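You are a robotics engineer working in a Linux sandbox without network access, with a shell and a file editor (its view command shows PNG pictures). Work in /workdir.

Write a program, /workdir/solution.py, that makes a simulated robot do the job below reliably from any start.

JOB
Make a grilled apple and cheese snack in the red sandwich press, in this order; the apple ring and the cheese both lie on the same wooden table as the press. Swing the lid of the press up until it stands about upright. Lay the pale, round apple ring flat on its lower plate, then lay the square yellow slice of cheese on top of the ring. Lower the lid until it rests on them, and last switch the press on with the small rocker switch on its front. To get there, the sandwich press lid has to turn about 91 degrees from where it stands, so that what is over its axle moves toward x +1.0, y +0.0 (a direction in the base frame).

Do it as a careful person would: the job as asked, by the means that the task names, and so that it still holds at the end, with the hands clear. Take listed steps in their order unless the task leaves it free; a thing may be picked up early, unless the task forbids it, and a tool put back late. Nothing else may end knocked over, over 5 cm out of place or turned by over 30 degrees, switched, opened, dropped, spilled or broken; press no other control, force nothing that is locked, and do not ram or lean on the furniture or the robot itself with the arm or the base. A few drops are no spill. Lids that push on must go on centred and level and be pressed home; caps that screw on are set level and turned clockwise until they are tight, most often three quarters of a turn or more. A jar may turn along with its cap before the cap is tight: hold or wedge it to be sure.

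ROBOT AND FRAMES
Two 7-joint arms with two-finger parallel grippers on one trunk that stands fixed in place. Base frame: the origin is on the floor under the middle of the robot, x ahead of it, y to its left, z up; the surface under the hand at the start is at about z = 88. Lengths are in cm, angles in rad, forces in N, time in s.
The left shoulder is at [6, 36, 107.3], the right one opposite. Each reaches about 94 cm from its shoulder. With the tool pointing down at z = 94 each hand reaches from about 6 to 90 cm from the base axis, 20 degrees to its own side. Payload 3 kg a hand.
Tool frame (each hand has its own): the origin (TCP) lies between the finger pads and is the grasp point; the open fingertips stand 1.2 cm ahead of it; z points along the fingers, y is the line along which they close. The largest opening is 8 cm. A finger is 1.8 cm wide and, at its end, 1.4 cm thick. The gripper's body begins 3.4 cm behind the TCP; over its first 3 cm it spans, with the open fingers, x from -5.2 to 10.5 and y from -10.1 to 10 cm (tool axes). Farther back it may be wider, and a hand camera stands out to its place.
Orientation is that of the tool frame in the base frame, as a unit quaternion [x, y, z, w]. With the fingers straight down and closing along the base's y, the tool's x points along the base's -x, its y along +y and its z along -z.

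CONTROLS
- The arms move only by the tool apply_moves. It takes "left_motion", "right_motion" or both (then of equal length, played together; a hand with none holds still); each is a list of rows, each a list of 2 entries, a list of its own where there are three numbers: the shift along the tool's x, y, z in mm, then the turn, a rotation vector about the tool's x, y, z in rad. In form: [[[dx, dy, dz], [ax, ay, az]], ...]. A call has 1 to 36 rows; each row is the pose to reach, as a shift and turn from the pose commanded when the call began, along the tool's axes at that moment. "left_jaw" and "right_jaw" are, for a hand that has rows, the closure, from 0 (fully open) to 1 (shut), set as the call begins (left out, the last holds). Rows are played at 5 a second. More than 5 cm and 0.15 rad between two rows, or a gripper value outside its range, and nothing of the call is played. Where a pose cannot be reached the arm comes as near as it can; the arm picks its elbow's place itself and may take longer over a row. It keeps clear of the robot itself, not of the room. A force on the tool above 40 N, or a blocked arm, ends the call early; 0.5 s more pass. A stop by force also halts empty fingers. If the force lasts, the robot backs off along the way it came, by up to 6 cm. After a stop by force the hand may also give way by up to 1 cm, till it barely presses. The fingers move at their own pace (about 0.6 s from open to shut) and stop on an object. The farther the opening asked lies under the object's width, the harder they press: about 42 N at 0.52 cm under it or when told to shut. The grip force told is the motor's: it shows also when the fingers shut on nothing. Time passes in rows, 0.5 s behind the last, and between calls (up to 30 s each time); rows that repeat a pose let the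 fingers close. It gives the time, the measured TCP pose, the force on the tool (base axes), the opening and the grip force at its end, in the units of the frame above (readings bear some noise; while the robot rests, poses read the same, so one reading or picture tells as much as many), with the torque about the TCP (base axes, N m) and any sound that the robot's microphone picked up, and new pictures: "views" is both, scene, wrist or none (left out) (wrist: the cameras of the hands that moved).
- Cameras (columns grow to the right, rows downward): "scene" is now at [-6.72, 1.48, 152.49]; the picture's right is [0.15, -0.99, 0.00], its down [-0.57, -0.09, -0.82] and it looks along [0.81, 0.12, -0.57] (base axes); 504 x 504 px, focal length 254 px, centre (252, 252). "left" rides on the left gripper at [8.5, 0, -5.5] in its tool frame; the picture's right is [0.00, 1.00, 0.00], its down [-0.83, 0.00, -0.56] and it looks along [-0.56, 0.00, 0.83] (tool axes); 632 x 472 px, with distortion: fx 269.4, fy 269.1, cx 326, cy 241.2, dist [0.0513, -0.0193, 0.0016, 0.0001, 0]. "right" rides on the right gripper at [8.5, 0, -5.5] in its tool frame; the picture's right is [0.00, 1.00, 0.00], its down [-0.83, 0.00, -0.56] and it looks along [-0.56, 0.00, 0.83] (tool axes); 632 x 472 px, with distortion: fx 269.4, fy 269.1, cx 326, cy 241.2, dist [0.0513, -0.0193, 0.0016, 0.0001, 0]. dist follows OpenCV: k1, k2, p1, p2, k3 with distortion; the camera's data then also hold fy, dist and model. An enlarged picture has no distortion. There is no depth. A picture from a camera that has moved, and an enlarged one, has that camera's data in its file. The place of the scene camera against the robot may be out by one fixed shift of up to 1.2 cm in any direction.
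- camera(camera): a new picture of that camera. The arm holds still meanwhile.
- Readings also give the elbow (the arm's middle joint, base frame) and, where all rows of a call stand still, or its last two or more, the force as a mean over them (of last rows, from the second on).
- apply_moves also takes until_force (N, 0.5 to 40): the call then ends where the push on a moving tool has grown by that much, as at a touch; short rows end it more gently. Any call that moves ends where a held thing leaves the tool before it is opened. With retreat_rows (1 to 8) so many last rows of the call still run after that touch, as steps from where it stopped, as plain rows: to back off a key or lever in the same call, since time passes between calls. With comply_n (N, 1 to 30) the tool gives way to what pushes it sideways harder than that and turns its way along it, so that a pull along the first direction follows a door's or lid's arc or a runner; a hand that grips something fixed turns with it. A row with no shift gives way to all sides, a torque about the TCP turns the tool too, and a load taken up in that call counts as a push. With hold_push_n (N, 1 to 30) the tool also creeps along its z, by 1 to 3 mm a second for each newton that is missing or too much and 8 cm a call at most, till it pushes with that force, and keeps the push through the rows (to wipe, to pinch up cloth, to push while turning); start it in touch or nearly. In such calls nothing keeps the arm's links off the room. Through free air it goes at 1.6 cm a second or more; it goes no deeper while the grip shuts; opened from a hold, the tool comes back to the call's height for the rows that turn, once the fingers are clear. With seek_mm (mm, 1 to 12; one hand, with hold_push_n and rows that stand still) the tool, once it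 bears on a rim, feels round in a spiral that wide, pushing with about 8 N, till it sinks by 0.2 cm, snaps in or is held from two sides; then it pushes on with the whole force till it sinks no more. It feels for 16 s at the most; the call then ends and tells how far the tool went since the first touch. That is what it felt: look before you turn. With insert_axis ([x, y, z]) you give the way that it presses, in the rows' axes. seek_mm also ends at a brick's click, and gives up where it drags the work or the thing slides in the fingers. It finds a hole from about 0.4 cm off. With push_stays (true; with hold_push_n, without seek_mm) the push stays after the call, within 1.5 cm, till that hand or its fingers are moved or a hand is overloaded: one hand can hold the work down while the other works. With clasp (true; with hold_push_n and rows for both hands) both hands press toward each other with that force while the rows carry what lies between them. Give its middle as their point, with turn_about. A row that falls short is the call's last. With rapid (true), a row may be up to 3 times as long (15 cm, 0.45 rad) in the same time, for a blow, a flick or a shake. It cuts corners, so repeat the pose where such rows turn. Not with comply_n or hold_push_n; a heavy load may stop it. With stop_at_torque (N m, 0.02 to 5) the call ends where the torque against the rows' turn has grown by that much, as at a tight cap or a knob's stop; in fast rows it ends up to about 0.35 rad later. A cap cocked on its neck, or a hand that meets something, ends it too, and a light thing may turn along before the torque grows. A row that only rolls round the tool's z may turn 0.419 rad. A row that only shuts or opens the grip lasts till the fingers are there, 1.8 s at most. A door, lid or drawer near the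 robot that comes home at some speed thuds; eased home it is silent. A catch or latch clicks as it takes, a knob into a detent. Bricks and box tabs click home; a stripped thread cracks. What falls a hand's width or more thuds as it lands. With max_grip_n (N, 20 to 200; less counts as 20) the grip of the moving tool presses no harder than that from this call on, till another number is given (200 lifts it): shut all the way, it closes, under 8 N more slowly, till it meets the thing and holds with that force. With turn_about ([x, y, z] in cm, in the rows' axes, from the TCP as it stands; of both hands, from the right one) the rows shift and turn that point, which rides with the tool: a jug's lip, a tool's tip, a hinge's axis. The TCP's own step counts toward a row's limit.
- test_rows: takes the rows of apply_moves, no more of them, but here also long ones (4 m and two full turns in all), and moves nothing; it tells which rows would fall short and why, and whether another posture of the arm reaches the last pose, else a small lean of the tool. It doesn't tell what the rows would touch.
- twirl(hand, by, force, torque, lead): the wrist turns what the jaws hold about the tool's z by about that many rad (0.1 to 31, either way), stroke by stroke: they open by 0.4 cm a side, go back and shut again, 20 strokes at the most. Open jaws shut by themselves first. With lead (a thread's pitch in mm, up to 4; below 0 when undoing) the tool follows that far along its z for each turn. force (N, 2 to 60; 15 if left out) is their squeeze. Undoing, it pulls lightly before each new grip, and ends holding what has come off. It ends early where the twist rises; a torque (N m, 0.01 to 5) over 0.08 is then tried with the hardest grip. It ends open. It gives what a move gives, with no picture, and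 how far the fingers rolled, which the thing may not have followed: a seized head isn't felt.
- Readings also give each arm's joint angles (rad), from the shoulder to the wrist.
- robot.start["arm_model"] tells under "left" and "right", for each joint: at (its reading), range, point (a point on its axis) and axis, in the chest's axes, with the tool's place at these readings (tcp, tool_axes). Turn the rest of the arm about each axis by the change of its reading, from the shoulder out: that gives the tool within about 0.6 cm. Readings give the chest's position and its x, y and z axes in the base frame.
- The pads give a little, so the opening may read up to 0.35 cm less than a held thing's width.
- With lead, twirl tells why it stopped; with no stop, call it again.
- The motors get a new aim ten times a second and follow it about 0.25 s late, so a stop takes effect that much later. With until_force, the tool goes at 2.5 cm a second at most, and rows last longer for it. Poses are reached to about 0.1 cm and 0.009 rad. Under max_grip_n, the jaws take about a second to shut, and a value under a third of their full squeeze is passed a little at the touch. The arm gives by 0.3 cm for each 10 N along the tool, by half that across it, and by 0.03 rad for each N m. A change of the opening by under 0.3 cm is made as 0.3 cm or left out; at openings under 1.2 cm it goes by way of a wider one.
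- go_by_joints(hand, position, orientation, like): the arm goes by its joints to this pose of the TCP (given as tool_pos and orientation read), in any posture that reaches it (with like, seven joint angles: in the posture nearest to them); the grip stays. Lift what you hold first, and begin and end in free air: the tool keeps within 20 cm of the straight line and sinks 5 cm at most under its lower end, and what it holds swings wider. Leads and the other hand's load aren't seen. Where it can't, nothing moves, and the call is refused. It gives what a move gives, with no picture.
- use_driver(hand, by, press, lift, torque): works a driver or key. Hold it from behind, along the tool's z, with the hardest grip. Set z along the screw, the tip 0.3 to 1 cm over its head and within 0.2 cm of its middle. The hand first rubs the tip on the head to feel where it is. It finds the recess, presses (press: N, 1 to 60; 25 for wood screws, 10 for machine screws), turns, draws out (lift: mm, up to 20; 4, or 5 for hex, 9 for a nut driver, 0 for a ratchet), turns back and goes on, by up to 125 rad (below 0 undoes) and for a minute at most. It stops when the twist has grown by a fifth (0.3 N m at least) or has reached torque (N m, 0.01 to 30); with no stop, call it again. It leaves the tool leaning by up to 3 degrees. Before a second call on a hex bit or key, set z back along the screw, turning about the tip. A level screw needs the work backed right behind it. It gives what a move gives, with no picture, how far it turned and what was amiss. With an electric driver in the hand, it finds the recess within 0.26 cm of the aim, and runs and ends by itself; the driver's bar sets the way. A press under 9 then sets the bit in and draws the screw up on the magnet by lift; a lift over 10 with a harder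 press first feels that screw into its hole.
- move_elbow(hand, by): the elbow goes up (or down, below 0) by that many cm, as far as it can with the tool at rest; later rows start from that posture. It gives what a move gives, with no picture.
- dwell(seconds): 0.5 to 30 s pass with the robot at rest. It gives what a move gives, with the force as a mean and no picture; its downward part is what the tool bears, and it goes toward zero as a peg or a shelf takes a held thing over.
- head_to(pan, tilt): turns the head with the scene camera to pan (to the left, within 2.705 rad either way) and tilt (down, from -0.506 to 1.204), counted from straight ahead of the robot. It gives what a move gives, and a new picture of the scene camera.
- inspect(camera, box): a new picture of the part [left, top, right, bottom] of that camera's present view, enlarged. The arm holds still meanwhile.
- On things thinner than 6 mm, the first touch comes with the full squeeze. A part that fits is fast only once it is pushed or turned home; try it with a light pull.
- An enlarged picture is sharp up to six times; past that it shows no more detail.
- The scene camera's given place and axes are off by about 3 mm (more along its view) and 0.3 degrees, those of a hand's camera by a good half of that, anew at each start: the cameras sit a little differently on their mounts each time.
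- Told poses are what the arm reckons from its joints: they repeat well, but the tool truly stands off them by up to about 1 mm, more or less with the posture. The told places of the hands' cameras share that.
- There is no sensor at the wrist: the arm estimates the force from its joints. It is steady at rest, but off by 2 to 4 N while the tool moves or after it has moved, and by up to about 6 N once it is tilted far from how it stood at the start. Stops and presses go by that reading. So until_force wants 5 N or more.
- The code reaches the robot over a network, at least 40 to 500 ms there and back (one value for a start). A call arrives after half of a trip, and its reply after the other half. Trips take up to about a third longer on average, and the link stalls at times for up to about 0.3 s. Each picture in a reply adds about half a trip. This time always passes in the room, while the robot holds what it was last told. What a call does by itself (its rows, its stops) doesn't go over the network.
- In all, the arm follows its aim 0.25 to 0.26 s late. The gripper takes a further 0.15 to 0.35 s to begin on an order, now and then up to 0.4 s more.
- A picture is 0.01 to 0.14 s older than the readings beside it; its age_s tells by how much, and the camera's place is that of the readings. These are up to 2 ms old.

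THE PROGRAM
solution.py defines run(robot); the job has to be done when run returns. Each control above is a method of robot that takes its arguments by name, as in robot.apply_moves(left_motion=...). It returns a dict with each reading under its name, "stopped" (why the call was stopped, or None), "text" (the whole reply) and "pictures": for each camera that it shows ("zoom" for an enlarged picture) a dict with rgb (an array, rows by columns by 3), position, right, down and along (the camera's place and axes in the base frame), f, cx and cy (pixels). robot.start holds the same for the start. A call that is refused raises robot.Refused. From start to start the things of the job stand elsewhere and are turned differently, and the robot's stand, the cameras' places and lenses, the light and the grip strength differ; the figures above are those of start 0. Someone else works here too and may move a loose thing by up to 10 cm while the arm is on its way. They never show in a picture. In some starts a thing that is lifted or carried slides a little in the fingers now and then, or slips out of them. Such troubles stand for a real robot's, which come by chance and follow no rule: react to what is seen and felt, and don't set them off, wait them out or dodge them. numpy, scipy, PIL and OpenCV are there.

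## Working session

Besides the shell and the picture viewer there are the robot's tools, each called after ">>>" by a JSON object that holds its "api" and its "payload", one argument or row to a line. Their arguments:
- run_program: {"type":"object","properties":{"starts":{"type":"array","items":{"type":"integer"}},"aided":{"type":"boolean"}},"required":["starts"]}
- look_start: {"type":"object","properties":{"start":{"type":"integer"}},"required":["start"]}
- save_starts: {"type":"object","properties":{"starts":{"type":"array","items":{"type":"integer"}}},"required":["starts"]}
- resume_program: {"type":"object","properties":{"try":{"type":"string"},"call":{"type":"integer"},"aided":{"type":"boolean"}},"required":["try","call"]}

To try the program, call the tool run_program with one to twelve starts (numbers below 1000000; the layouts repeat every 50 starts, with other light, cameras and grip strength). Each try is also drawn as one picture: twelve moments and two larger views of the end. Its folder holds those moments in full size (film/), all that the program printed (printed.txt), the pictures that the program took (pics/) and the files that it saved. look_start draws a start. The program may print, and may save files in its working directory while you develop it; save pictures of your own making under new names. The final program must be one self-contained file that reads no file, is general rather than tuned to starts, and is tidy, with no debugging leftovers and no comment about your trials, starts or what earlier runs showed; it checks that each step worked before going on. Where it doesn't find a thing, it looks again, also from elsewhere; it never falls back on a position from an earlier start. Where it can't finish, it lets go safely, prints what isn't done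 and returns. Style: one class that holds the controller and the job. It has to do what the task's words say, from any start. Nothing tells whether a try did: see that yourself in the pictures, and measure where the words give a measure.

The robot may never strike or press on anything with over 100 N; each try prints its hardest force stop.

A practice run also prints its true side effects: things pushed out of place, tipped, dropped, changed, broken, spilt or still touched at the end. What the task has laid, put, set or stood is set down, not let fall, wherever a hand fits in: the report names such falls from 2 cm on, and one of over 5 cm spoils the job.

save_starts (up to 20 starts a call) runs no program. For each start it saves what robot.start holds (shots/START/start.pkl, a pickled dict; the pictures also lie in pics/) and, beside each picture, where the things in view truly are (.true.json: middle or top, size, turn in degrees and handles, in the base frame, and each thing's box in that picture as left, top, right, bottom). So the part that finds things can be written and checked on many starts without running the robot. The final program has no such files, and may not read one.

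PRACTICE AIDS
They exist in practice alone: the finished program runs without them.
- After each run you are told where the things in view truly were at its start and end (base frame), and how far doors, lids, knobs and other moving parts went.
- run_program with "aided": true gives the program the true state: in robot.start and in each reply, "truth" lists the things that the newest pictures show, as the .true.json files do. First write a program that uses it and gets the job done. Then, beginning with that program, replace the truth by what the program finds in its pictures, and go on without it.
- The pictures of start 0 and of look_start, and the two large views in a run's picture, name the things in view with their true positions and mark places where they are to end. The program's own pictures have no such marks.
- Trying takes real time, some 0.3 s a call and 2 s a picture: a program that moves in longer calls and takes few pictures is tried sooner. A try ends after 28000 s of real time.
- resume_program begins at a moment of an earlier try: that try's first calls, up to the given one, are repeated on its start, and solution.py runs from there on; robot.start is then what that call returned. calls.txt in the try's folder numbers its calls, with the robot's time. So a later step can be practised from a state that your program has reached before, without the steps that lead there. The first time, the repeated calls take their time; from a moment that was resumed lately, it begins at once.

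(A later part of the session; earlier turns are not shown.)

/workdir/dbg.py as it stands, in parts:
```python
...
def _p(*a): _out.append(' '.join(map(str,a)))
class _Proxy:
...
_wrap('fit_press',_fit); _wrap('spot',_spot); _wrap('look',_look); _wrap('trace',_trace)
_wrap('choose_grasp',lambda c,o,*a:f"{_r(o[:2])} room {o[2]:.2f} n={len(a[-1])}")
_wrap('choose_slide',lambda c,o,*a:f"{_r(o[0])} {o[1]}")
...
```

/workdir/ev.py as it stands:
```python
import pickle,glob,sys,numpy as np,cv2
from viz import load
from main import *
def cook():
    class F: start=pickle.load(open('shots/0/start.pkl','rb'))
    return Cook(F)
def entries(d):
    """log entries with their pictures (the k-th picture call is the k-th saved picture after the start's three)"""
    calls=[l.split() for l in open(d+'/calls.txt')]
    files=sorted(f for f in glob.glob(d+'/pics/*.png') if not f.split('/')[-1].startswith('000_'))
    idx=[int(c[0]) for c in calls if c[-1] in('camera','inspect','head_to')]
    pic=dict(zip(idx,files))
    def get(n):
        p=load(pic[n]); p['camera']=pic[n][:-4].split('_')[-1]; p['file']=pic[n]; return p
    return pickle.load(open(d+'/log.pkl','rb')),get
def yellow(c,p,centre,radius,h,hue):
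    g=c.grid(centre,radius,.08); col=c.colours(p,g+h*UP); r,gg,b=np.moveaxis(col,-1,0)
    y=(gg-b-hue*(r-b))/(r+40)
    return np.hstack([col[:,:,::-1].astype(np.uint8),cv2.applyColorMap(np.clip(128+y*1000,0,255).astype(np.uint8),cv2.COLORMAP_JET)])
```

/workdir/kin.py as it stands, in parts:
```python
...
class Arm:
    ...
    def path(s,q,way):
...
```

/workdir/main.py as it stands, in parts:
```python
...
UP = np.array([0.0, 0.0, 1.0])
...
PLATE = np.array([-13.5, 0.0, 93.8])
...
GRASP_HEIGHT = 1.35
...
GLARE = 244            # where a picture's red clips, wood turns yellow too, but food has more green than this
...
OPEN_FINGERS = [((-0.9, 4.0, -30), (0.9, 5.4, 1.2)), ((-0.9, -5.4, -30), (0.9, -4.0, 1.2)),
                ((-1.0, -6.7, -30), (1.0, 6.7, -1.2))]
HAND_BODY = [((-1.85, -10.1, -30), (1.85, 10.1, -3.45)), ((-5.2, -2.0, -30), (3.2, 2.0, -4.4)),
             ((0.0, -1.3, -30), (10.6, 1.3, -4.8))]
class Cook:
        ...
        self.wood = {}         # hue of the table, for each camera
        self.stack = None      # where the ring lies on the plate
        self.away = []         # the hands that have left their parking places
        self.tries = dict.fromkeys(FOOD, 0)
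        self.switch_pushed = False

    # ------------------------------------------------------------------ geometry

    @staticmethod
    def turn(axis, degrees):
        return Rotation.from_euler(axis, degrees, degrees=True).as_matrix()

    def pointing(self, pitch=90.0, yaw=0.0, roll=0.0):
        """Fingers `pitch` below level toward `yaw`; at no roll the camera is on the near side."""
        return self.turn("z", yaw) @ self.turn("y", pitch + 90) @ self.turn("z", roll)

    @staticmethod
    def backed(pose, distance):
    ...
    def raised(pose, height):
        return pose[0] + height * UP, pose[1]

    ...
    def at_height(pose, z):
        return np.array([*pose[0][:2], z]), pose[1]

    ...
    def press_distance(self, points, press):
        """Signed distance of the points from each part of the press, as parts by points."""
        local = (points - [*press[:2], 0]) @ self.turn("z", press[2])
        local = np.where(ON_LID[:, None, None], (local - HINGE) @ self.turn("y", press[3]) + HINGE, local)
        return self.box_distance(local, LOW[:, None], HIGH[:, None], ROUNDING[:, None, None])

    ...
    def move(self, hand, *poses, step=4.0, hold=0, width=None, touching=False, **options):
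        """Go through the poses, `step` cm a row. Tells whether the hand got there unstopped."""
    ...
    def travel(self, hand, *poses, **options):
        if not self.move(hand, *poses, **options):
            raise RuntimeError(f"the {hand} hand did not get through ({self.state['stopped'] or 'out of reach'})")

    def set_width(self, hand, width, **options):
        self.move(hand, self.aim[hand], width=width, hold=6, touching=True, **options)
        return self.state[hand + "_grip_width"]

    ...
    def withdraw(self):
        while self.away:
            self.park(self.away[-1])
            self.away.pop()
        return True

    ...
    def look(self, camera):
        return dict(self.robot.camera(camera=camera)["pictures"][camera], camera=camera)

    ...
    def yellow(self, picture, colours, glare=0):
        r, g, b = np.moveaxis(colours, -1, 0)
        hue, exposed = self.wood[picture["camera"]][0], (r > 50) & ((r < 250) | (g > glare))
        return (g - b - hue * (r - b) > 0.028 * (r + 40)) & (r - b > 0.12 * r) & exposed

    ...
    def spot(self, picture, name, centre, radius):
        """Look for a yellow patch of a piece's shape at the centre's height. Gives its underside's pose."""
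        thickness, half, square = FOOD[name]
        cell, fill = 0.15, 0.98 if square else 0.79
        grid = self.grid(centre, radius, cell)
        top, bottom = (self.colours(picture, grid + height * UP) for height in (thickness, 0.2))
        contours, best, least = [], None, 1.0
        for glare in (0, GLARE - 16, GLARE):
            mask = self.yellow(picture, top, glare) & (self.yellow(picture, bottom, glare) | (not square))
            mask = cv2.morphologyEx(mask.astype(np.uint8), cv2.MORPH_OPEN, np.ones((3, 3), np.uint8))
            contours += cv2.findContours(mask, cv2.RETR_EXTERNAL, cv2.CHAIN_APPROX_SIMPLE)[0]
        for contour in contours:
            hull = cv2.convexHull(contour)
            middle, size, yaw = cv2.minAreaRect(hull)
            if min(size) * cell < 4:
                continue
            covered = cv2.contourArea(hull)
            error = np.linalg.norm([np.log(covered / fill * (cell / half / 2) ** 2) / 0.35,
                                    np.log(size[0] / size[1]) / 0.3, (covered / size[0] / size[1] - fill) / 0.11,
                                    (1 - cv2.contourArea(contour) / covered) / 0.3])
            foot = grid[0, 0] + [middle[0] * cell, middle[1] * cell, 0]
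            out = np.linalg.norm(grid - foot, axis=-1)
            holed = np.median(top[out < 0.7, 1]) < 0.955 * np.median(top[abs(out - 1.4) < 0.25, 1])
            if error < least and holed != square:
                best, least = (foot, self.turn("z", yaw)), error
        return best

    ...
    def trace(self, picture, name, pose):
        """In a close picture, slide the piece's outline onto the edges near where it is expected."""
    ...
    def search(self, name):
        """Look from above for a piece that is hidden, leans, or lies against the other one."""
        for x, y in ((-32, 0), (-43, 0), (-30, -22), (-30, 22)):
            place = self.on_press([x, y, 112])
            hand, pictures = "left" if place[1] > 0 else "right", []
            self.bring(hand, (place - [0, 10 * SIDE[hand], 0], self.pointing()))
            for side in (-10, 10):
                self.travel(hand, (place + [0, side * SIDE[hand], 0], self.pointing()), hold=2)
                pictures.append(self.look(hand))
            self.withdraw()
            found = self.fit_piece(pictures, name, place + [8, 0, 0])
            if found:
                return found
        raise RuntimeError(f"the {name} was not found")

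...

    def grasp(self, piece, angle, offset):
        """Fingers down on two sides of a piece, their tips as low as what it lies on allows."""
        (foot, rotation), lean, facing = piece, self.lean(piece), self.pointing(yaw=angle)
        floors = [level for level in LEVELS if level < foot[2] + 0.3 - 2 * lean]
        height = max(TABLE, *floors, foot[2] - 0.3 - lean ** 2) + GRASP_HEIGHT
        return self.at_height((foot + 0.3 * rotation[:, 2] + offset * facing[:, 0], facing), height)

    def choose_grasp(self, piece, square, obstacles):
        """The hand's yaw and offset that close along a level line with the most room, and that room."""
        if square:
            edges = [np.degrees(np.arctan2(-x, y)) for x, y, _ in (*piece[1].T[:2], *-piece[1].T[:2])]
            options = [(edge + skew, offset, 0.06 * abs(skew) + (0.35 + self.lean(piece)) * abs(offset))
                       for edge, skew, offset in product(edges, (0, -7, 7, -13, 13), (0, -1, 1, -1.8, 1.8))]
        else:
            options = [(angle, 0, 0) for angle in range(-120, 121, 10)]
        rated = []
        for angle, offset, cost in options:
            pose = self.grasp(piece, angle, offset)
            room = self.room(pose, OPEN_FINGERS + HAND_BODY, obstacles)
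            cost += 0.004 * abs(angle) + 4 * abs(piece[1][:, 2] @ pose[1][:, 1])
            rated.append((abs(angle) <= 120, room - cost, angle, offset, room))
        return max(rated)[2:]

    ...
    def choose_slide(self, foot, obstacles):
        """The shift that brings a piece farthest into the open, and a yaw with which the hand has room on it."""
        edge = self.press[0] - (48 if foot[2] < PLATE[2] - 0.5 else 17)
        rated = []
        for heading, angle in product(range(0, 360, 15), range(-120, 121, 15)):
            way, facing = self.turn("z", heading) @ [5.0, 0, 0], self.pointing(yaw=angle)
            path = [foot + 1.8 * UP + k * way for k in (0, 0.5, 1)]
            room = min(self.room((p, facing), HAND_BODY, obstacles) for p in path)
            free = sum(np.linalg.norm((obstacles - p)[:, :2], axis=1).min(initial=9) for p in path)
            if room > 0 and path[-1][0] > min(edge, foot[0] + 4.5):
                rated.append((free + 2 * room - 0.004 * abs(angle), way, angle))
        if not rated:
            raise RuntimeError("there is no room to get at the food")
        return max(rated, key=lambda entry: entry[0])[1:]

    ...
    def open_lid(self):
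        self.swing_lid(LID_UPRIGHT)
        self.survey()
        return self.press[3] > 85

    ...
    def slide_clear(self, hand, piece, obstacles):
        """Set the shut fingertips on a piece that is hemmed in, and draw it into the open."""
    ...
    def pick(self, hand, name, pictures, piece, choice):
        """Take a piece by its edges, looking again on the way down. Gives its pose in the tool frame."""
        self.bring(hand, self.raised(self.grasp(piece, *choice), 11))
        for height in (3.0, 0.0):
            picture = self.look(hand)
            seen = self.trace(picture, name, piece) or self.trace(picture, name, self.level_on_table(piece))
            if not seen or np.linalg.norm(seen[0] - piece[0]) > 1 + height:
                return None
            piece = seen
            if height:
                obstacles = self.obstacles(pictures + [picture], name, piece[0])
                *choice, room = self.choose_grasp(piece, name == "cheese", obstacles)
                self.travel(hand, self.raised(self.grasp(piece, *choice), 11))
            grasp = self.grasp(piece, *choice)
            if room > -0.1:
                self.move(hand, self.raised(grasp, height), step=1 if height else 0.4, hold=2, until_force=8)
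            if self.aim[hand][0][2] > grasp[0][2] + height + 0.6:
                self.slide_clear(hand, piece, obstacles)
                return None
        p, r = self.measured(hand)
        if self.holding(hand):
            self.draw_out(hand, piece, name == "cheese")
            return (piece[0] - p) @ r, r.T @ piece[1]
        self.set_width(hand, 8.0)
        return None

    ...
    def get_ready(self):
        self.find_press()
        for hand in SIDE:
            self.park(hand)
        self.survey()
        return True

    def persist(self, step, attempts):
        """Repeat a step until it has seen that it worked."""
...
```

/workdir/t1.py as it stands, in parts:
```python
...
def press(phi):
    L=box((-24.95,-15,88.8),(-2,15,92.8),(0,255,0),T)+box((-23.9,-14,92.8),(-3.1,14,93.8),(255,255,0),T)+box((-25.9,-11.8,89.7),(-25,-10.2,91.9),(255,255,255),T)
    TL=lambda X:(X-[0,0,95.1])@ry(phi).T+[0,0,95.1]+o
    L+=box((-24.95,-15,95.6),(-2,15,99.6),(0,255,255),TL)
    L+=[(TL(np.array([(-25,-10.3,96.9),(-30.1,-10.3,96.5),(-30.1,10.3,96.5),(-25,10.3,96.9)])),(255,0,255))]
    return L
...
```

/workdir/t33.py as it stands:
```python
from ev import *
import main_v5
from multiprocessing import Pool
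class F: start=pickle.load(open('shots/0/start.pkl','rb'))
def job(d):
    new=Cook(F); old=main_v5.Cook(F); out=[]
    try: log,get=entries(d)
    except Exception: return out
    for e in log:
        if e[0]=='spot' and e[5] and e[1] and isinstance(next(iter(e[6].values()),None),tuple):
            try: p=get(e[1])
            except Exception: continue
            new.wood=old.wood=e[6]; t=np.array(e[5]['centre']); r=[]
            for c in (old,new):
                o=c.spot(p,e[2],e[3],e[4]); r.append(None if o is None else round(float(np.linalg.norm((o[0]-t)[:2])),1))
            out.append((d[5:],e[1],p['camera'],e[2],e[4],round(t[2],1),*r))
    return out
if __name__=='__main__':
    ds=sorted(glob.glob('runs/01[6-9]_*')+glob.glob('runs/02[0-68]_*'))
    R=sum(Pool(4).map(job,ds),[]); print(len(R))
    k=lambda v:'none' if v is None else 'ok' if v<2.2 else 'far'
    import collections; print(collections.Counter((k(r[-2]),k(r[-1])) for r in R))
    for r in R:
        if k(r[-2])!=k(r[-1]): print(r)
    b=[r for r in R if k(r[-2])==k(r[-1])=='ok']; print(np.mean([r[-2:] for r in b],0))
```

View /workdir/v/m35.png

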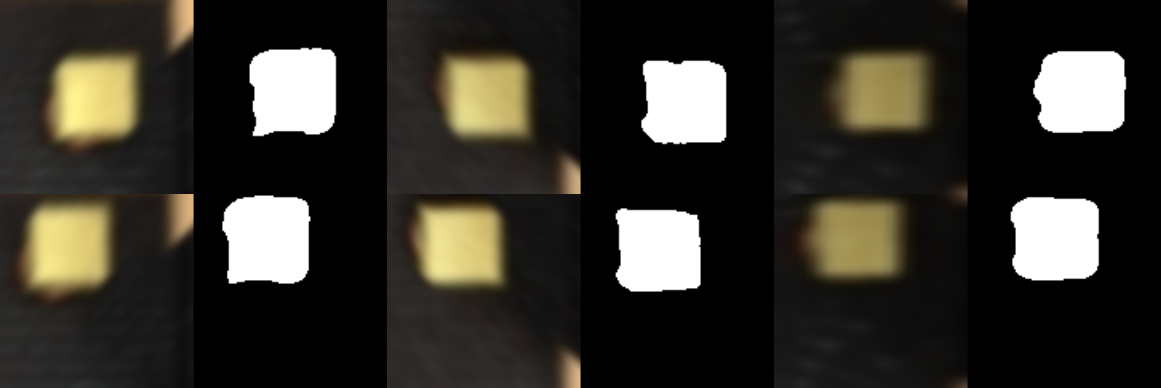

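```bash
cd /workdir; cp main.py main_v7.py; cat > patch13.py <<'EOF'
s=open('main.py').read()
def rep(old,new):
    global s
    assert s.count(old)==1,old
    s=s.replace(old,new)
rep('''        for glare in (0, GLARE - 16, GLARE):
            mask = self.yellow(picture, top, glare) & (self.yellow(picture, bottom, glare) | (not square))
''','''        for glare, dimmest in ((0, 0), (GLARE - 16, 0), (GLARE, 0), (0, 0.55)):
            mask = self.yellow(picture, top, glare) & (self.yellow(picture, bottom, glare) | (not square))
            mask &= top[..., 0] > dimmest * top[mask][:, 0].max(initial=0)    # blur spreads it on the dark plate
''')
rep("for x, y in ((-32, 0), (-43, 0), (-30, -22), (-30, 22)):","for x, y in ((-23, 0), (-33, 0), (-43, 0), (-30, -22), (-30, 22)):")
rep("def grasp(self, piece, angle, offset):","def grasp(self, piece, angle, offset, lift):")
rep("foot[2] - 0.3 - lean ** 2) + GRASP_HEIGHT","foot[2] - 0.3 - lean ** 2 + lift) + GRASP_HEIGHT")
old=s[s.index('''        """The hand's yaw and offset that close'''):s.index("    @staticmethod\n    def choose_hand")]
rep(old,'''        """The hand's yaw, offset and lift that close along a level line with the most room, and that room."""
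        options, lean, rated = [(angle, 0, 0, 0) for angle in range(-120, 121, 10)], self.lean(piece), []
        if square:
            edges = [np.degrees(np.arctan2(-x, y)) for x, y, _ in (*piece[1].T[:2], *-piece[1].T[:2])]
            variants = product(edges, (0, -7, 7, -13, 13), (0, -1, 1, -1.8, 1.8), (0, 0.5))
            options = [(edge + skew, offset, lift, 0.06 * abs(skew) + (0.35 + lean) * (abs(offset) + 1.3 * lift))
                       for edge, skew, offset, lift in variants]
        for angle, offset, lift, cost in options:
            pose = self.grasp(piece, angle, offset, lift)
            room = self.room(pose, OPEN_FINGERS + HAND_BODY, obstacles)
            cost += 0.004 * abs(angle) + 4 * abs(piece[1][:, 2] @ pose[1][:, 1])
            rated.append((abs(angle) <= 120, room - cost, angle, offset, lift, room))
        return max(rated)[2:]

''')
rep('''        edge = self.press[0] - (48 if foot[2] < PLATE[2] - 0.5 else 17)
        rated = []
''','''        front, side = (48, 50) if foot[2] < PLATE[2] - 0.8 else (17, 8)    # of the table's edge, or the plate's
        front, side = min(self.press[0] - front, foot[0] + 4.5), max(side, abs(foot[1] - self.press[1]))
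        rated = []
''')
rep("if room > 0 and path[-1][0] > min(edge, foot[0] + 4.5):","if room > 0 and path[-1][0] > front and abs(path[-1][1] - self.press[1]) < side:")
rep('''            if not seen or np.linalg.norm(seen[0] - piece[0]) > 1 + height:
                return None
            piece = seen
            if height:
                obstacles = self.obstacles(pictures + [picture], name, piece[0])
''','''            if not seen or np.linalg.norm(seen[0] - piece[0]) > 1 + height:
                if not height and self.press_distance(piece[0] + [2.8 * UP], self.press).min() < 2.5:
                    self.slide_clear(hand, piece, obstacles)    # it is partly hidden under the press
                return None
            piece = seen
            if height:
                obstacles = self.obstacles(pictures + [picture], name, piece[0])
''')
open('main.py','w').write(s)
EOF
python3 patch13.py; sed -i 's/lambda c,o,\*a:f"{_r(o\[:2\])} room {o\[2\]:.2f}/lambda c,o,*a:f"{_r(o[:3])} room {o[3]:.2f}/' dbg.py; grep choose_grasp dbg.py
sed -e 's/main_v5/main_v7/g' -e "s#glob.glob('runs/01\[6-9\]_\*')+glob.glob('runs/02\[0-68\]_\*')#glob.glob('runs/02[0-68]_*')+glob.glob('runs/03[347]_*')#" t33.py > t36.py; time python3 t36.py | tail -70
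```

```text
_wrap('choose_grasp',lambda c,o,*a:f"{_r(o[:3])} room {o[3]:.2f} n={len(a[-1])}")
1983
Counter({('none', 'none'): 1181, ('ok', 'ok'): 743, ('none', 'ok'): 49, ('none', 'far'): 8, ('far', 'ok'): 2})
('020_start206', 45, 'scene', 'apple ring', 12, np.float64(94.1), None, 1.6)
('020_start206', 83, 'scene', 'apple ring', 12, np.float64(94.1), None, 1.5)
('020_start206', 86, 'scene', 'apple ring', 12, np.float64(94.1), None, 1.3)
('020_start206', 104, 'scene', 'apple ring', 12, np.float64(94.1), 2.2, 1.7)
('021_start202', 62, 'left', 'cheese', 12, np.float64(94.3), None, 0.6)
('021_start209', 69, 'left', 'cheese', 12, np.float64(94.3), None, 1.0)
('021_start209', 71, 'scene', 'cheese', 12, np.float64(94.3), None, 1.1)
('021_start209', 71, 'scene', 'cheese', 42, np.float64(94.3), None, 8.7)
('021_start209', 89, 'right', 'apple ring', 12, np.float64(95.0), None, 1.1)
('021_start209', 90, 'scene', 'cheese', 9, np.float64(94.3), None, 0.6)
('021_start209', 90, 'scene', 'cheese', 12, np.float64(94.3), None, 1.4)
('022_start209', 67, 'scene', 'apple ring', 12, np.float64(94.1), None, 1.4)
('022_start209', 65, 'left', 'cheese', 12, np.float64(94.3), None, 1.0)
('022_start209', 67, 'scene', 'cheese', 12, np.float64(94.3), None, 1.1)
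('022_start209', 67, 'scene', 'cheese', 42, np.float64(94.3), None, 8.5)
('022_start211', 82, 'scene', 'apple ring', 12, np.float64(94.1), 2.3, 1.8)
('022_start211', 82, 'scene', 'cheese', 12, np.float64(94.3), None, 1.5)
('026_start266', 45, 'scene', 'apple ring', 12, np.float64(94.1), None, 1.5)
('026_start266', 55, 'scene', 'apple ring', 12, np.float64(94.1), None, 1.5)
('026_start266', 65, 'scene', 'apple ring', 12, np.float64(94.1), None, 1.5)
('028_start37', 78, 'scene', 'apple ring', 12, np.float64(94.1), None, 1.6)
('033_start206', 51, 'scene', 'apple ring', 12, np.float64(94.1), None, 1.6)
('033_start266', 51, 'scene', 'apple ring', 12, np.float64(94.1), None, 1.5)
('033_start37', 47, 'scene', 'apple ring', 12, np.float64(94.1), None, 1.7)
('034_start37', 72, 'scene', 'apple ring', 12, np.float64(94.1), None, 1.6)
('034_start37', 92, 'scene', 'apple ring', 12, np.float64(94.1), None, 1.6)
('037_start12', 145, 'scene', 'apple ring', 12, np.float64(94.1), None, 0.9)
('037_start12', 181, 'scene', 'apple ring', 12, np.float64(94.1), None, 0.8)
('037_start12', 250, 'scene', 'apple ring', 12, np.float64(94.1), None, 0.9)
('037_start21', 150, 'scene', 'apple ring', 12, np.float64(94.1), None, 1.8)
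('037_start21', 208, 'left', 'cheese', 9, np.float64(94.9), None, 0.1)
('037_start21', 210, 'scene', 'cheese', 9, np.float64(94.9), None, 1.2)
('037_start21', 208, 'left', 'cheese', 12, np.float64(94.9), None, 0.9)
('037_start21', 209, 'right', 'cheese', 12, np.float64(94.9), None, 1.4)
('037_start21', 210, 'scene', 'cheese', 12, np.float64(94.9), None, 2.0)
('037_start21', 235, 'left', 'cheese', 9, np.float64(94.9), None, 0.1)
('037_start21', 237, 'scene', 'cheese', 9, np.float64(94.9), None, 1.4)
('037_start21', 235, 'left', 'cheese', 12, np.float64(94.9), None, 0.9)
('037_start21', 236, 'right', 'cheese', 12, np.float64(94.9), None, 1.4)
('037_start21', 237, 'scene', 'cheese', 12, np.float64(94.9), None, 2.2)
('037_start21', 359, 'right', 'apple ring', 12, np.float64(94.1), None, 0.8)
('037_start21', 360, 'scene', 'apple ring', 12, np.float64(94.1), None, 1.5)
('037_start21', 358, 'left', 'apple ring', 42, np.float64(94.1), None, 8.8)
('037_start21', 359, 'right', 'apple ring', 42, np.float64(94.1), None, 10.7)
('037_start21', 360, 'scene', 'apple ring', 42, np.float64(94.1), None, 9.0)
('037_start21', 387, 'scene', 'apple ring', 12, np.float64(94.1), None, 1.5)
('037_start37', 99, 'scene', 'apple ring', 12, np.float64(94.1), None, 1.7)
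('037_start37', 117, 'scene', 'apple ring', 12, np.float64(94.1), None, 1.7)
('037_start37', 138, 'scene', 'apple ring', 12, np.float64(94.1), None, 1.7)
('037_start37', 157, 'scene', 'apple ring', 12, np.float64(94.1), None, 1.7)
('037_start37', 175, 'right', 'apple ring', 12, np.float64(94.1), None, 0.9)
('037_start37', 176, 'scene', 'apple ring', 12, np.float64(94.1), None, 1.7)
('037_start37', 174, 'left', 'apple ring', 42, np.float64(94.1), None, 9.5)
('037_start37', 176, 'scene', 'apple ring', 42, np.float64(94.1), None, 9.9)
('037_start37', 195, 'scene', 'apple ring', 12, np.float64(94.1), None, 1.7)
('037_start37', 214, 'scene', 'apple ring', 12, np.float64(94.1), None, 1.7)
('037_start37', 233, 'scene', 'apple ring', 12, np.float64(94.1), None, 1.7)
('037_start37', 252, 'scene', 'apple ring', 12, np.float64(94.1), None, 1.7)
('037_start37', 271, 'scene', 'apple ring', 12, np.float64(94.1), None, 1.7)
[0.62759085 0.53028264]
real	1m50.747s
user	3m17.927s
sys	0m13.424s
```

```bash
cd /workdir; cat > ex15.py <<'EOF'

# ---- harness: pieces let go short of their goal
_put=Cook.put
def run(robot):
    p=_Proxy(robot); c=Cook(p)
    rng=np.random.default_rng(int(1000*robot.start['left_tool_pos'][0])+SEED)
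    plan={'apple ring':[rng.uniform(11.5,13.5)],'cheese':[rng.uniform(11.5,13.5),rng.uniform(4.5,7.5),rng.uniform(3,5),rng.uniform(0,3)]}
    def put(self,hand,held,goal):
        name='apple ring' if self.stack is None else 'cheese'
        if not plan[name]: return _put(self,hand,held,goal)
        d=plan[name].pop(0); a=np.radians(rng.uniform(-20,20) if d>9 else rng.uniform(-60,60)); z=goal[2]+3.4
        m=np.array([goal[0]-d*np.cos(a),goal[1]+d*np.sin(a),z])
        self.move(hand,self.at_height(self.aim[hand],z),(m,self.pointing(yaw=rng.uniform(-45,45))),step=2,hold=2)
        self.set_width(hand,8.0); _p('DROPPED',name,'%.1f'%d)
        self.travel(hand,self.raised(self.aim[hand],9),step=2,hold=2)
    Cook.put=put
    try:
        c.get_ready(); c.open_lid()
        for st in (c.lay_ring,c.lay_cheese):
            if not c.persist(st,14): print('FAILED',st.__name__); break
        c.withdraw(); c.look('scene'); print(c.tries)
    finally: pickle.dump(p.log,open('log.pkl','wb')); open('log.txt','w').write('\n'.join(_out)+'\n')
SEED=21
EOF
cat > dg.sh <<'EOF'
#!/bin/bash
for d in "$@"; do echo "=== $d $(cat $d/printed.txt | tr '\n' ' ')"; grep -E "DROPPED|STOP|trace.*NONE|fit_piece|choose_slide|room (-|0.0)|0.5\] room" $d/log.txt | sed -E 's/q=\[[^]]*\]//; s/e=\[[^]]*\]//; s/; the commanded pose.*//; s/\([0-9.]+s\)//; s/the force on the tool changed by as much as was asked/touch/; s/apple ring/ring/; s/stopped in row [0-9]+ \([a-z]+ hand\)://; s/share 0.0 //; s/F\[[^]]*\]//; s/^   > //' | cut -c1-115; done
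EOF
chmod +x dg.sh; cat main.py dbg.py ex15.py > solution.py; python3 -c "import ast;ast.parse(open('solution.py').read())"
```

```text
(no output)
```

>>> {"api": "run_program", "payload": {
  "starts": [21,37,44,3,29,151],
  "aided": true
}}

```text
start 21: the program ran to its end; ended at 395 s after 188 calls; force stops 0; side effects: cheese slice tipped; picture: runs/038_start21/film.png
truly, at the start (base frame, cm): sandwich press lid middle [70.3, 0.0, 97.3], turned to -0.0 degrees (shut 0.0, open 100.0); apple ring middle [48.5, -8.2, 88.3], turned -121.0 degrees; raclette cheese middle [35.1, -2.6, 88.4], turned 77.0 degrees; sandwich press switch middle [58.9, -11.0, 90.8], turned to -7.0 degrees (shut -7.0, open 7.0)
truly, at the end (base frame, cm): sandwich press lid middle [88.9, 0.0, 108.6], turned to 100.0 degrees (shut 0.0, open 100.0); apple ring middle [70.7, -0.8, 94.1], turned -8.0 degrees; second sandwich press plate top [70.9, 0.0, 93.8], turned -90.0 degrees; raclette cheese middle [71.1, -0.6, 94.9], turned -45.0 degrees; sandwich press switch middle [58.9, -11.0, 90.8], turned to -7.0 degrees (shut -7.0, open 7.0); white egg middle [37.0, -23.0, 94.2], turned -91.0 degrees; white egg middle [44.0, -23.0, 94.2], turned -91.0 degrees; chilled dough ball middle [40.1, 41.9, 89.6], turned -91.0 degrees; baking bowl middle [45.0, -42.0, 91.0], turned 144.0 degrees; chilled dough ball middle [45.6, 41.9, 89.6], turned -91.0 degrees; egg cup middle [37.0, -23.0, 90.2], turned -90.0 degrees; chilled dough ball middle [40.1, 47.7, 89.6], turned -91.0 degrees; nut mill crank middle [66.6, -42.0, 102.5], turned to 0.0 degrees (shut 0.0, open 360.0); egg cup middle [44.0, -23.0, 90.2], turned -90.0 degrees; chilled dough ball middle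 [45.6, 47.7, 89.6], turned -91.0 degrees; dough tray middle [43.0, 48.0, 89.0], turned -90.0 degrees
truly, parts that move: sandwich press lid turns from 0 (shut) to 100 (open) degrees: -0 at the start, -0 to 100 on the way, 100 at the end; sandwich press switch turns from -7 (shut) to 7 (open) degrees: -7 at the start, -7 to -7 on the way, -7 at the end; nut mill crank turns from 0 (shut) to 360 (open) degrees: 0 at the start, 0 to 0 on the way, 0 at the end; wafer iron dial turns from 0 (shut) to 60 (open) degrees: 0 at the start, 0 to 0 on the way, 0 at the end; top tin drawer slides from 0 (shut) to 410 (open) mm: 0 at the start, 0 to 0 on the way, 0 at the end; wafer iron lid turns from 0 (shut) to 100 (open) degrees: -0 at the start, -0 to -0 on the way, -0 at the end; middle tin drawer slides from 0 (shut) to 410 (open) mm: 0 at the start, 0 to 0 on the way, 0 at the end
{'apple ring': 2, 'cheese': 5}

start 37: the program ran to its end; ended at 426 s after 195 calls; force stops 0; side effects: cheese slice tipped; picture: runs/038_start37/film.png
truly, at the start (base frame, cm): sandwich press lid middle [70.3, 5.0, 97.3], turned to -0.0 degrees (shut 0.0, open 100.0); apple ring middle [49.1, 7.7, 88.3], turned -24.0 degrees; raclette cheese middle [34.4, 5.2, 88.4], turned 162.0 degrees; sandwich press switch middle [58.9, -6.0, 90.8], turned to -7.0 degrees (shut -7.0, open 7.0)
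truly, at the end (base frame, cm): sandwich press lid middle [88.9, 5.0, 108.6], turned to 100.0 degrees (shut 0.0, open 100.0); apple ring middle [70.9, 5.3, 94.1], turned 79.0 degrees; second sandwich press plate top [70.9, 5.0, 93.8], turned -90.0 degrees; raclette cheese middle [70.2, 5.6, 94.9], turned -34.0 degrees; sandwich press switch middle [58.9, -6.0, 90.8], turned to -7.0 degrees (shut -7.0, open 7.0); white egg middle [37.0, -18.0, 94.2], turned -91.0 degrees; baking bowl middle [45.0, -37.0, 91.0], turned 144.0 degrees; white egg middle [44.0, -18.0, 94.2], turned -91.0 degrees; chilled dough ball middle [40.1, 46.9, 89.6], turned -91.0 degrees; nut mill crank middle [66.6, -37.0, 102.5], turned to 0.0 degrees (shut 0.0, open 360.0); chilled dough ball middle [45.6, 46.9, 89.6], turned -91.0 degrees; wafer plate middle [42.0, 23.0, 89.2], turned -90.0 degrees; chilled dough ball middle [40.1, 52.7, 89.6], turned -91.0 degrees; egg cup middle [37.0, -18.0, 90.2], turned -90.0 degrees
truly, parts that move: sandwich press lid turns from 0 (shut) to 100 (open) degrees: -0 at the start, -0 to 100 on the way, 100 at the end; sandwich press switch turns from -7 (shut) to 7 (open) degrees: -7 at the start, -7 to -7 on the way, -7 at the end; nut mill crank turns from 0 (shut) to 360 (open) degrees: 0 at the start, 0 to 0 on the way, 0 at the end; wafer iron dial turns from 0 (shut) to 60 (open) degrees: 0 at the start, 0 to 0 on the way, 0 at the end; top tin drawer slides from 0 (shut) to 410 (open) mm: 0 at the start, 0 to 0 on the way, 0 at the end; wafer iron lid turns from 0 (shut) to 100 (open) degrees: -0 at the start, -0 to -0 on the way, -0 at the end
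{'apple ring': 2, 'cheese': 6}

start 44: the program ran to its end; ended at 402 s after 206 calls; force stops 0; side effects: none; picture: runs/038_start44/film.png
truly, at the start (base frame, cm): sandwich press lid middle [60.3, 5.0, 97.3], turned to -0.0 degrees (shut 0.0, open 100.0); apple ring middle [39.2, -6.5, 88.3], turned -117.0 degrees; raclette cheese middle [25.7, 5.4, 88.4], turned -138.0 degrees; sandwich press switch middle [48.9, -6.0, 90.8], turned to -7.0 degrees (shut -7.0, open 7.0)
truly, at the end (base frame, cm): sandwich press lid middle [78.9, 5.0, 108.6], turned to 100.0 degrees (shut 0.0, open 100.0); apple ring middle [61.1, 5.1, 94.1], turned 174.0 degrees; second sandwich press plate top [60.9, 5.0, 93.8], turned -90.0 degrees; raclette cheese middle [61.0, 5.1, 94.9], turned 135.0 degrees; sandwich press switch middle [48.9, -6.0, 90.8], turned to -7.0 degrees (shut -7.0, open 7.0); nut mill crank middle [56.6, -37.0, 102.5], turned to 0.0 degrees (shut 0.0, open 360.0); baking bowl middle [35.0, -37.0, 91.0], turned 144.0 degrees; white egg middle [34.0, -18.0, 94.2], turned -91.0 degrees; white egg middle [27.0, -18.0, 94.2], turned -91.0 degrees; chilled dough ball middle [35.6, 46.9, 89.6], turned -91.0 degrees; wafer iron dial middle [49.8, 44.5, 92.2], turned to 0.0 degrees (shut 0.0, open 60.0); chilled dough ball middle [30.1, 46.9, 89.6], turned -91.0 degrees; wafer plate middle [32.0, 23.0, 89.2], turned -90.0 degrees; chilled dough ball middle [35.6, 52.7, 89.6], turned -91.0 degrees; chilled dough ball middle [30.1, 52.7, 89.6], turned -91.0 degrees; wafer iron lid middle [62.1, 49.0, 98.5], turned to -0.0 degrees (shut 0.0, open 100.0)
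truly, parts that move: sandwich press lid turns from 0 (shut) to 100 (open) degrees: -0 at the start, -0 to 100 on the way, 100 at the end; sandwich press switch turns from -7 (shut) to 7 (open) degrees: -7 at the start, -7 to -7 on the way, -7 at the end; wafer iron dial turns from 0 (shut) to 60 (open) degrees: 0 at the start, 0 to 0 on the way, 0 at the end; wafer iron lid turns from 0 (shut) to 100 (open) degrees: -0 at the start, -0 to -0 on the way, -0 at the end; nut mill crank turns from 0 (shut) to 360 (open) degrees: 0 at the start, 0 to 0 on the way, 0 at the end; top tin drawer slides from 0 (shut) to 410 (open) mm: 0 at the start, 0 to 0 on the way, 0 at the end; middle tin drawer slides from 0 (shut) to 410 (open) mm: 0 at the start, 0 to 0 on the way, 0 at the end
{'apple ring': 3, 'cheese': 5}

start 3: the program ran to its end; ended at 371 s after 187 calls; force stops 0; side effects: cheese slice tipped; picture: runs/038_start3/film.png
truly, at the start (base frame, cm): sandwich press lid middle [65.3, -5.0, 97.3], turned to -0.0 degrees (shut 0.0, open 100.0); apple ring middle [48.6, -6.3, 88.3], turned 103.0 degrees; raclette cheese middle [29.5, -9.1, 88.4], turned -59.0 degrees; sandwich press switch middle [53.9, -16.0, 90.8], turned to -7.0 degrees (shut -7.0, open 7.0)
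truly, at the end (base frame, cm): sandwich press lid middle [83.9, -5.0, 108.6], turned to 100.0 degrees (shut 0.0, open 100.0); apple ring middle [65.7, -5.4, 94.1], turned 158.0 degrees; second sandwich press plate top [65.9, -5.0, 93.8], turned -90.0 degrees; raclette cheese middle [65.6, -5.5, 94.9], turned -44.0 degrees; sandwich press switch middle [53.9, -16.0, 90.8], turned to -7.0 degrees (shut -7.0, open 7.0); white egg middle [32.0, -28.0, 94.2], turned -91.0 degrees; white egg middle [39.0, -28.0, 94.2], turned -91.0 degrees; chilled dough ball middle [35.1, 36.9, 89.6], turned -91.0 degrees; nut mill crank middle [61.6, -47.0, 102.5], turned to 0.0 degrees (shut 0.0, open 360.0); chilled dough ball middle [35.1, 42.7, 89.6], turned -91.0 degrees; chilled dough ball middle [40.6, 36.9, 89.6], turned -91.0 degrees; egg cup middle [32.0, -28.0, 90.2], turned -90.0 degrees; chilled dough ball middle [40.6, 42.7, 89.6], turned -91.0 degrees; baking bowl middle [40.0, -47.0, 91.0], turned 144.0 degrees; egg cup middle [39.0, -28.0, 90.2], turned -90.0 degrees; chilled dough ball middle [35.1, 48.5, 89.6], turned -91.0 degrees
truly, parts that move: sandwich press lid turns from 0 (shut) to 100 (open) degrees: -0 at the start, -0 to 100 on the way, 100 at the end; sandwich press switch turns from -7 (shut) to 7 (open) degrees: -7 at the start, -7 to -7 on the way, -7 at the end; wafer iron dial turns from 0 (shut) to 60 (open) degrees: 0 at the start, 0 to 0 on the way, 0 at the end; nut mill crank turns from 0 (shut) to 360 (open) degrees: 0 at the start, 0 to 0 on the way, 0 at the end; top tin drawer slides from 0 (shut) to 410 (open) mm: 0 at the start, 0 to 0 on the way, 0 at the end; wafer iron lid turns from 0 (shut) to 100 (open) degrees: -0 at the start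, -0 to -0 on the way, -0 at the end
{'apple ring': 3, 'cheese': 5}

start 29: the program ran to its end; ended at 555 s after 227 calls; force stops 0; side effects: none; picture: runs/038_start29/film.png
truly, at the start (base frame, cm): sandwich press lid middle [70.3, 0.0, 97.3], turned to -0.0 degrees (shut 0.0, open 100.0); apple ring middle [53.3, -5.9, 88.3], turned -168.0 degrees; raclette cheese middle [42.1, -15.5, 88.4], turned -89.0 degrees
truly, at the end (base frame, cm): sandwich press lid middle [88.9, 0.0, 108.6], turned to 100.0 degrees (shut 0.0, open 100.0); apple ring middle [71.5, -0.2, 94.1], turned -157.0 degrees; second sandwich press plate top [70.9, 0.0, 93.8], turned -90.0 degrees; raclette cheese middle [71.1, -0.4, 94.9], turned 46.0 degrees; sandwich press switch middle [58.9, -11.0, 90.8], turned to -7.0 degrees (shut -7.0, open 7.0); white egg middle [37.0, -23.0, 94.2], turned -91.0 degrees; white egg middle [44.0, -23.0, 94.2], turned -91.0 degrees; chilled dough ball middle [40.1, 41.9, 89.6], turned -91.0 degrees; baking bowl middle [45.0, -42.0, 91.0], turned 144.0 degrees; chilled dough ball middle [45.6, 41.9, 89.6], turned -91.0 degrees; chilled dough ball middle [40.1, 47.7, 89.6], turned -91.0 degrees; egg cup middle [37.0, -23.0, 90.2], turned -90.0 degrees; nut mill crank middle [66.6, -42.0, 102.5], turned to 0.0 degrees (shut 0.0, open 360.0); egg cup middle [44.0, -23.0, 90.2], turned -90.0 degrees; chilled dough ball middle [45.6, 47.7, 89.6], turned -91.0 degrees; dough tray middle [43.0, 48.0, 89.0], turned -90.0 degrees
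truly, parts that move: sandwich press lid turns from 0 (shut) to 100 (open) degrees: -0 at the start, -0 to 100 on the way, 100 at the end; nut mill crank turns from 0 (shut) to 360 (open) degrees: 0 at the start, 0 to 0 on the way, 0 at the end; sandwich press switch turns from -7 (shut) to 7 (open) degrees: -7 at the start, -7 to -7 on the way, -7 at the end; wafer iron dial turns from 0 (shut) to 60 (open) degrees: 0 at the start, 0 to 0 on the way, 0 at the end; top tin drawer slides from 0 (shut) to 410 (open) mm: 0 at the start, 0 to 0 on the way, 0 at the end; wafer iron lid turns from 0 (shut) to 100 (open) degrees: -0 at the start, -0 to -0 on the way, -0 at the end; middle tin drawer slides from 0 (shut) to 410 (open) mm: 0 at the start, 0 to 0 on the way, 0 at the end
{'apple ring': 3, 'cheese': 5}

start 151: the program ran to its end; ended at 758 s after 339 calls; force stops 0; side effects: none; picture: runs/038_start151/film.png
truly, at the start (base frame, cm): sandwich press lid middle [60.3, 0.0, 97.3], turned to -0.0 degrees (shut 0.0, open 100.0); apple ring middle [25.2, -7.6, 88.3], turned 100.0 degrees; raclette cheese middle [38.4, -8.9, 88.4], turned -7.0 degrees; sandwich press switch middle [48.9, -11.0, 90.8], turned to -7.0 degrees (shut -7.0, open 7.0); nut mill crank middle [56.6, -42.0, 102.5], turned to 0.0 degrees (shut 0.0, open 360.0)
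truly, at the end (base frame, cm): sandwich press lid middle [78.9, 0.0, 108.6], turned to 100.0 degrees (shut 0.0, open 100.0); apple ring middle [61.1, -0.2, 94.1], turned 112.0 degrees; second sandwich press plate top [60.9, 0.0, 93.8], turned -90.0 degrees; raclette cheese middle [60.9, 0.1, 94.9], turned 44.0 degrees; sandwich press switch middle [48.9, -11.0, 90.8], turned to -7.0 degrees (shut -7.0, open 7.0); nut mill crank middle [56.6, -42.0, 102.5], turned to 0.0 degrees (shut 0.0, open 360.0); white egg middle [34.0, -23.0, 94.2], turned -91.0 degrees; white egg middle [27.0, -23.0, 94.2], turned -91.0 degrees; baking bowl middle [35.0, -42.0, 91.0], turned 144.0 degrees; chilled dough ball middle [35.6, 41.9, 89.6], turned -91.0 degrees; chilled dough ball middle [30.1, 41.9, 89.6], turned -91.0 degrees; wafer iron dial middle [49.8, 39.5, 92.2], turned to 0.0 degrees (shut 0.0, open 60.0); chilled dough ball middle [35.6, 47.7, 89.6], turned -91.0 degrees; chilled dough ball middle [30.1, 47.7, 89.6], turned -91.0 degrees; egg cup middle [34.0, -23.0, 90.2], turned -90.0 degrees; egg cup middle [27.0, -23.0, 90.2], turned -90.0 degrees
truly, parts that move: sandwich press lid turns from 0 (shut) to 100 (open) degrees: -0 at the start, -0 to 100 on the way, 100 at the end; sandwich press switch turns from -7 (shut) to 7 (open) degrees: -7 at the start, -7 to -7 on the way, -7 at the end; nut mill crank turns from 0 (shut) to 360 (open) degrees: 0 at the start, 0 to 0 on the way, 0 at the end; wafer iron dial turns from 0 (shut) to 60 (open) degrees: 0 at the start, 0 to 0 on the way, 0 at the end; wafer iron lid turns from 0 (shut) to 100 (open) degrees: -0 at the start, -0 to -0 on the way, -0 at the end; top tin drawer slides from 0 (shut) to 410 (open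) mm: 0 at the start, 0 to 0 on the way, 0 at the end; middle tin drawer slides from 0 (shut) to 410 (open) mm: 0 at the start, 0 to 0 on the way, 0 at the end
{'apple ring': 5, 'cheese': 7}
```

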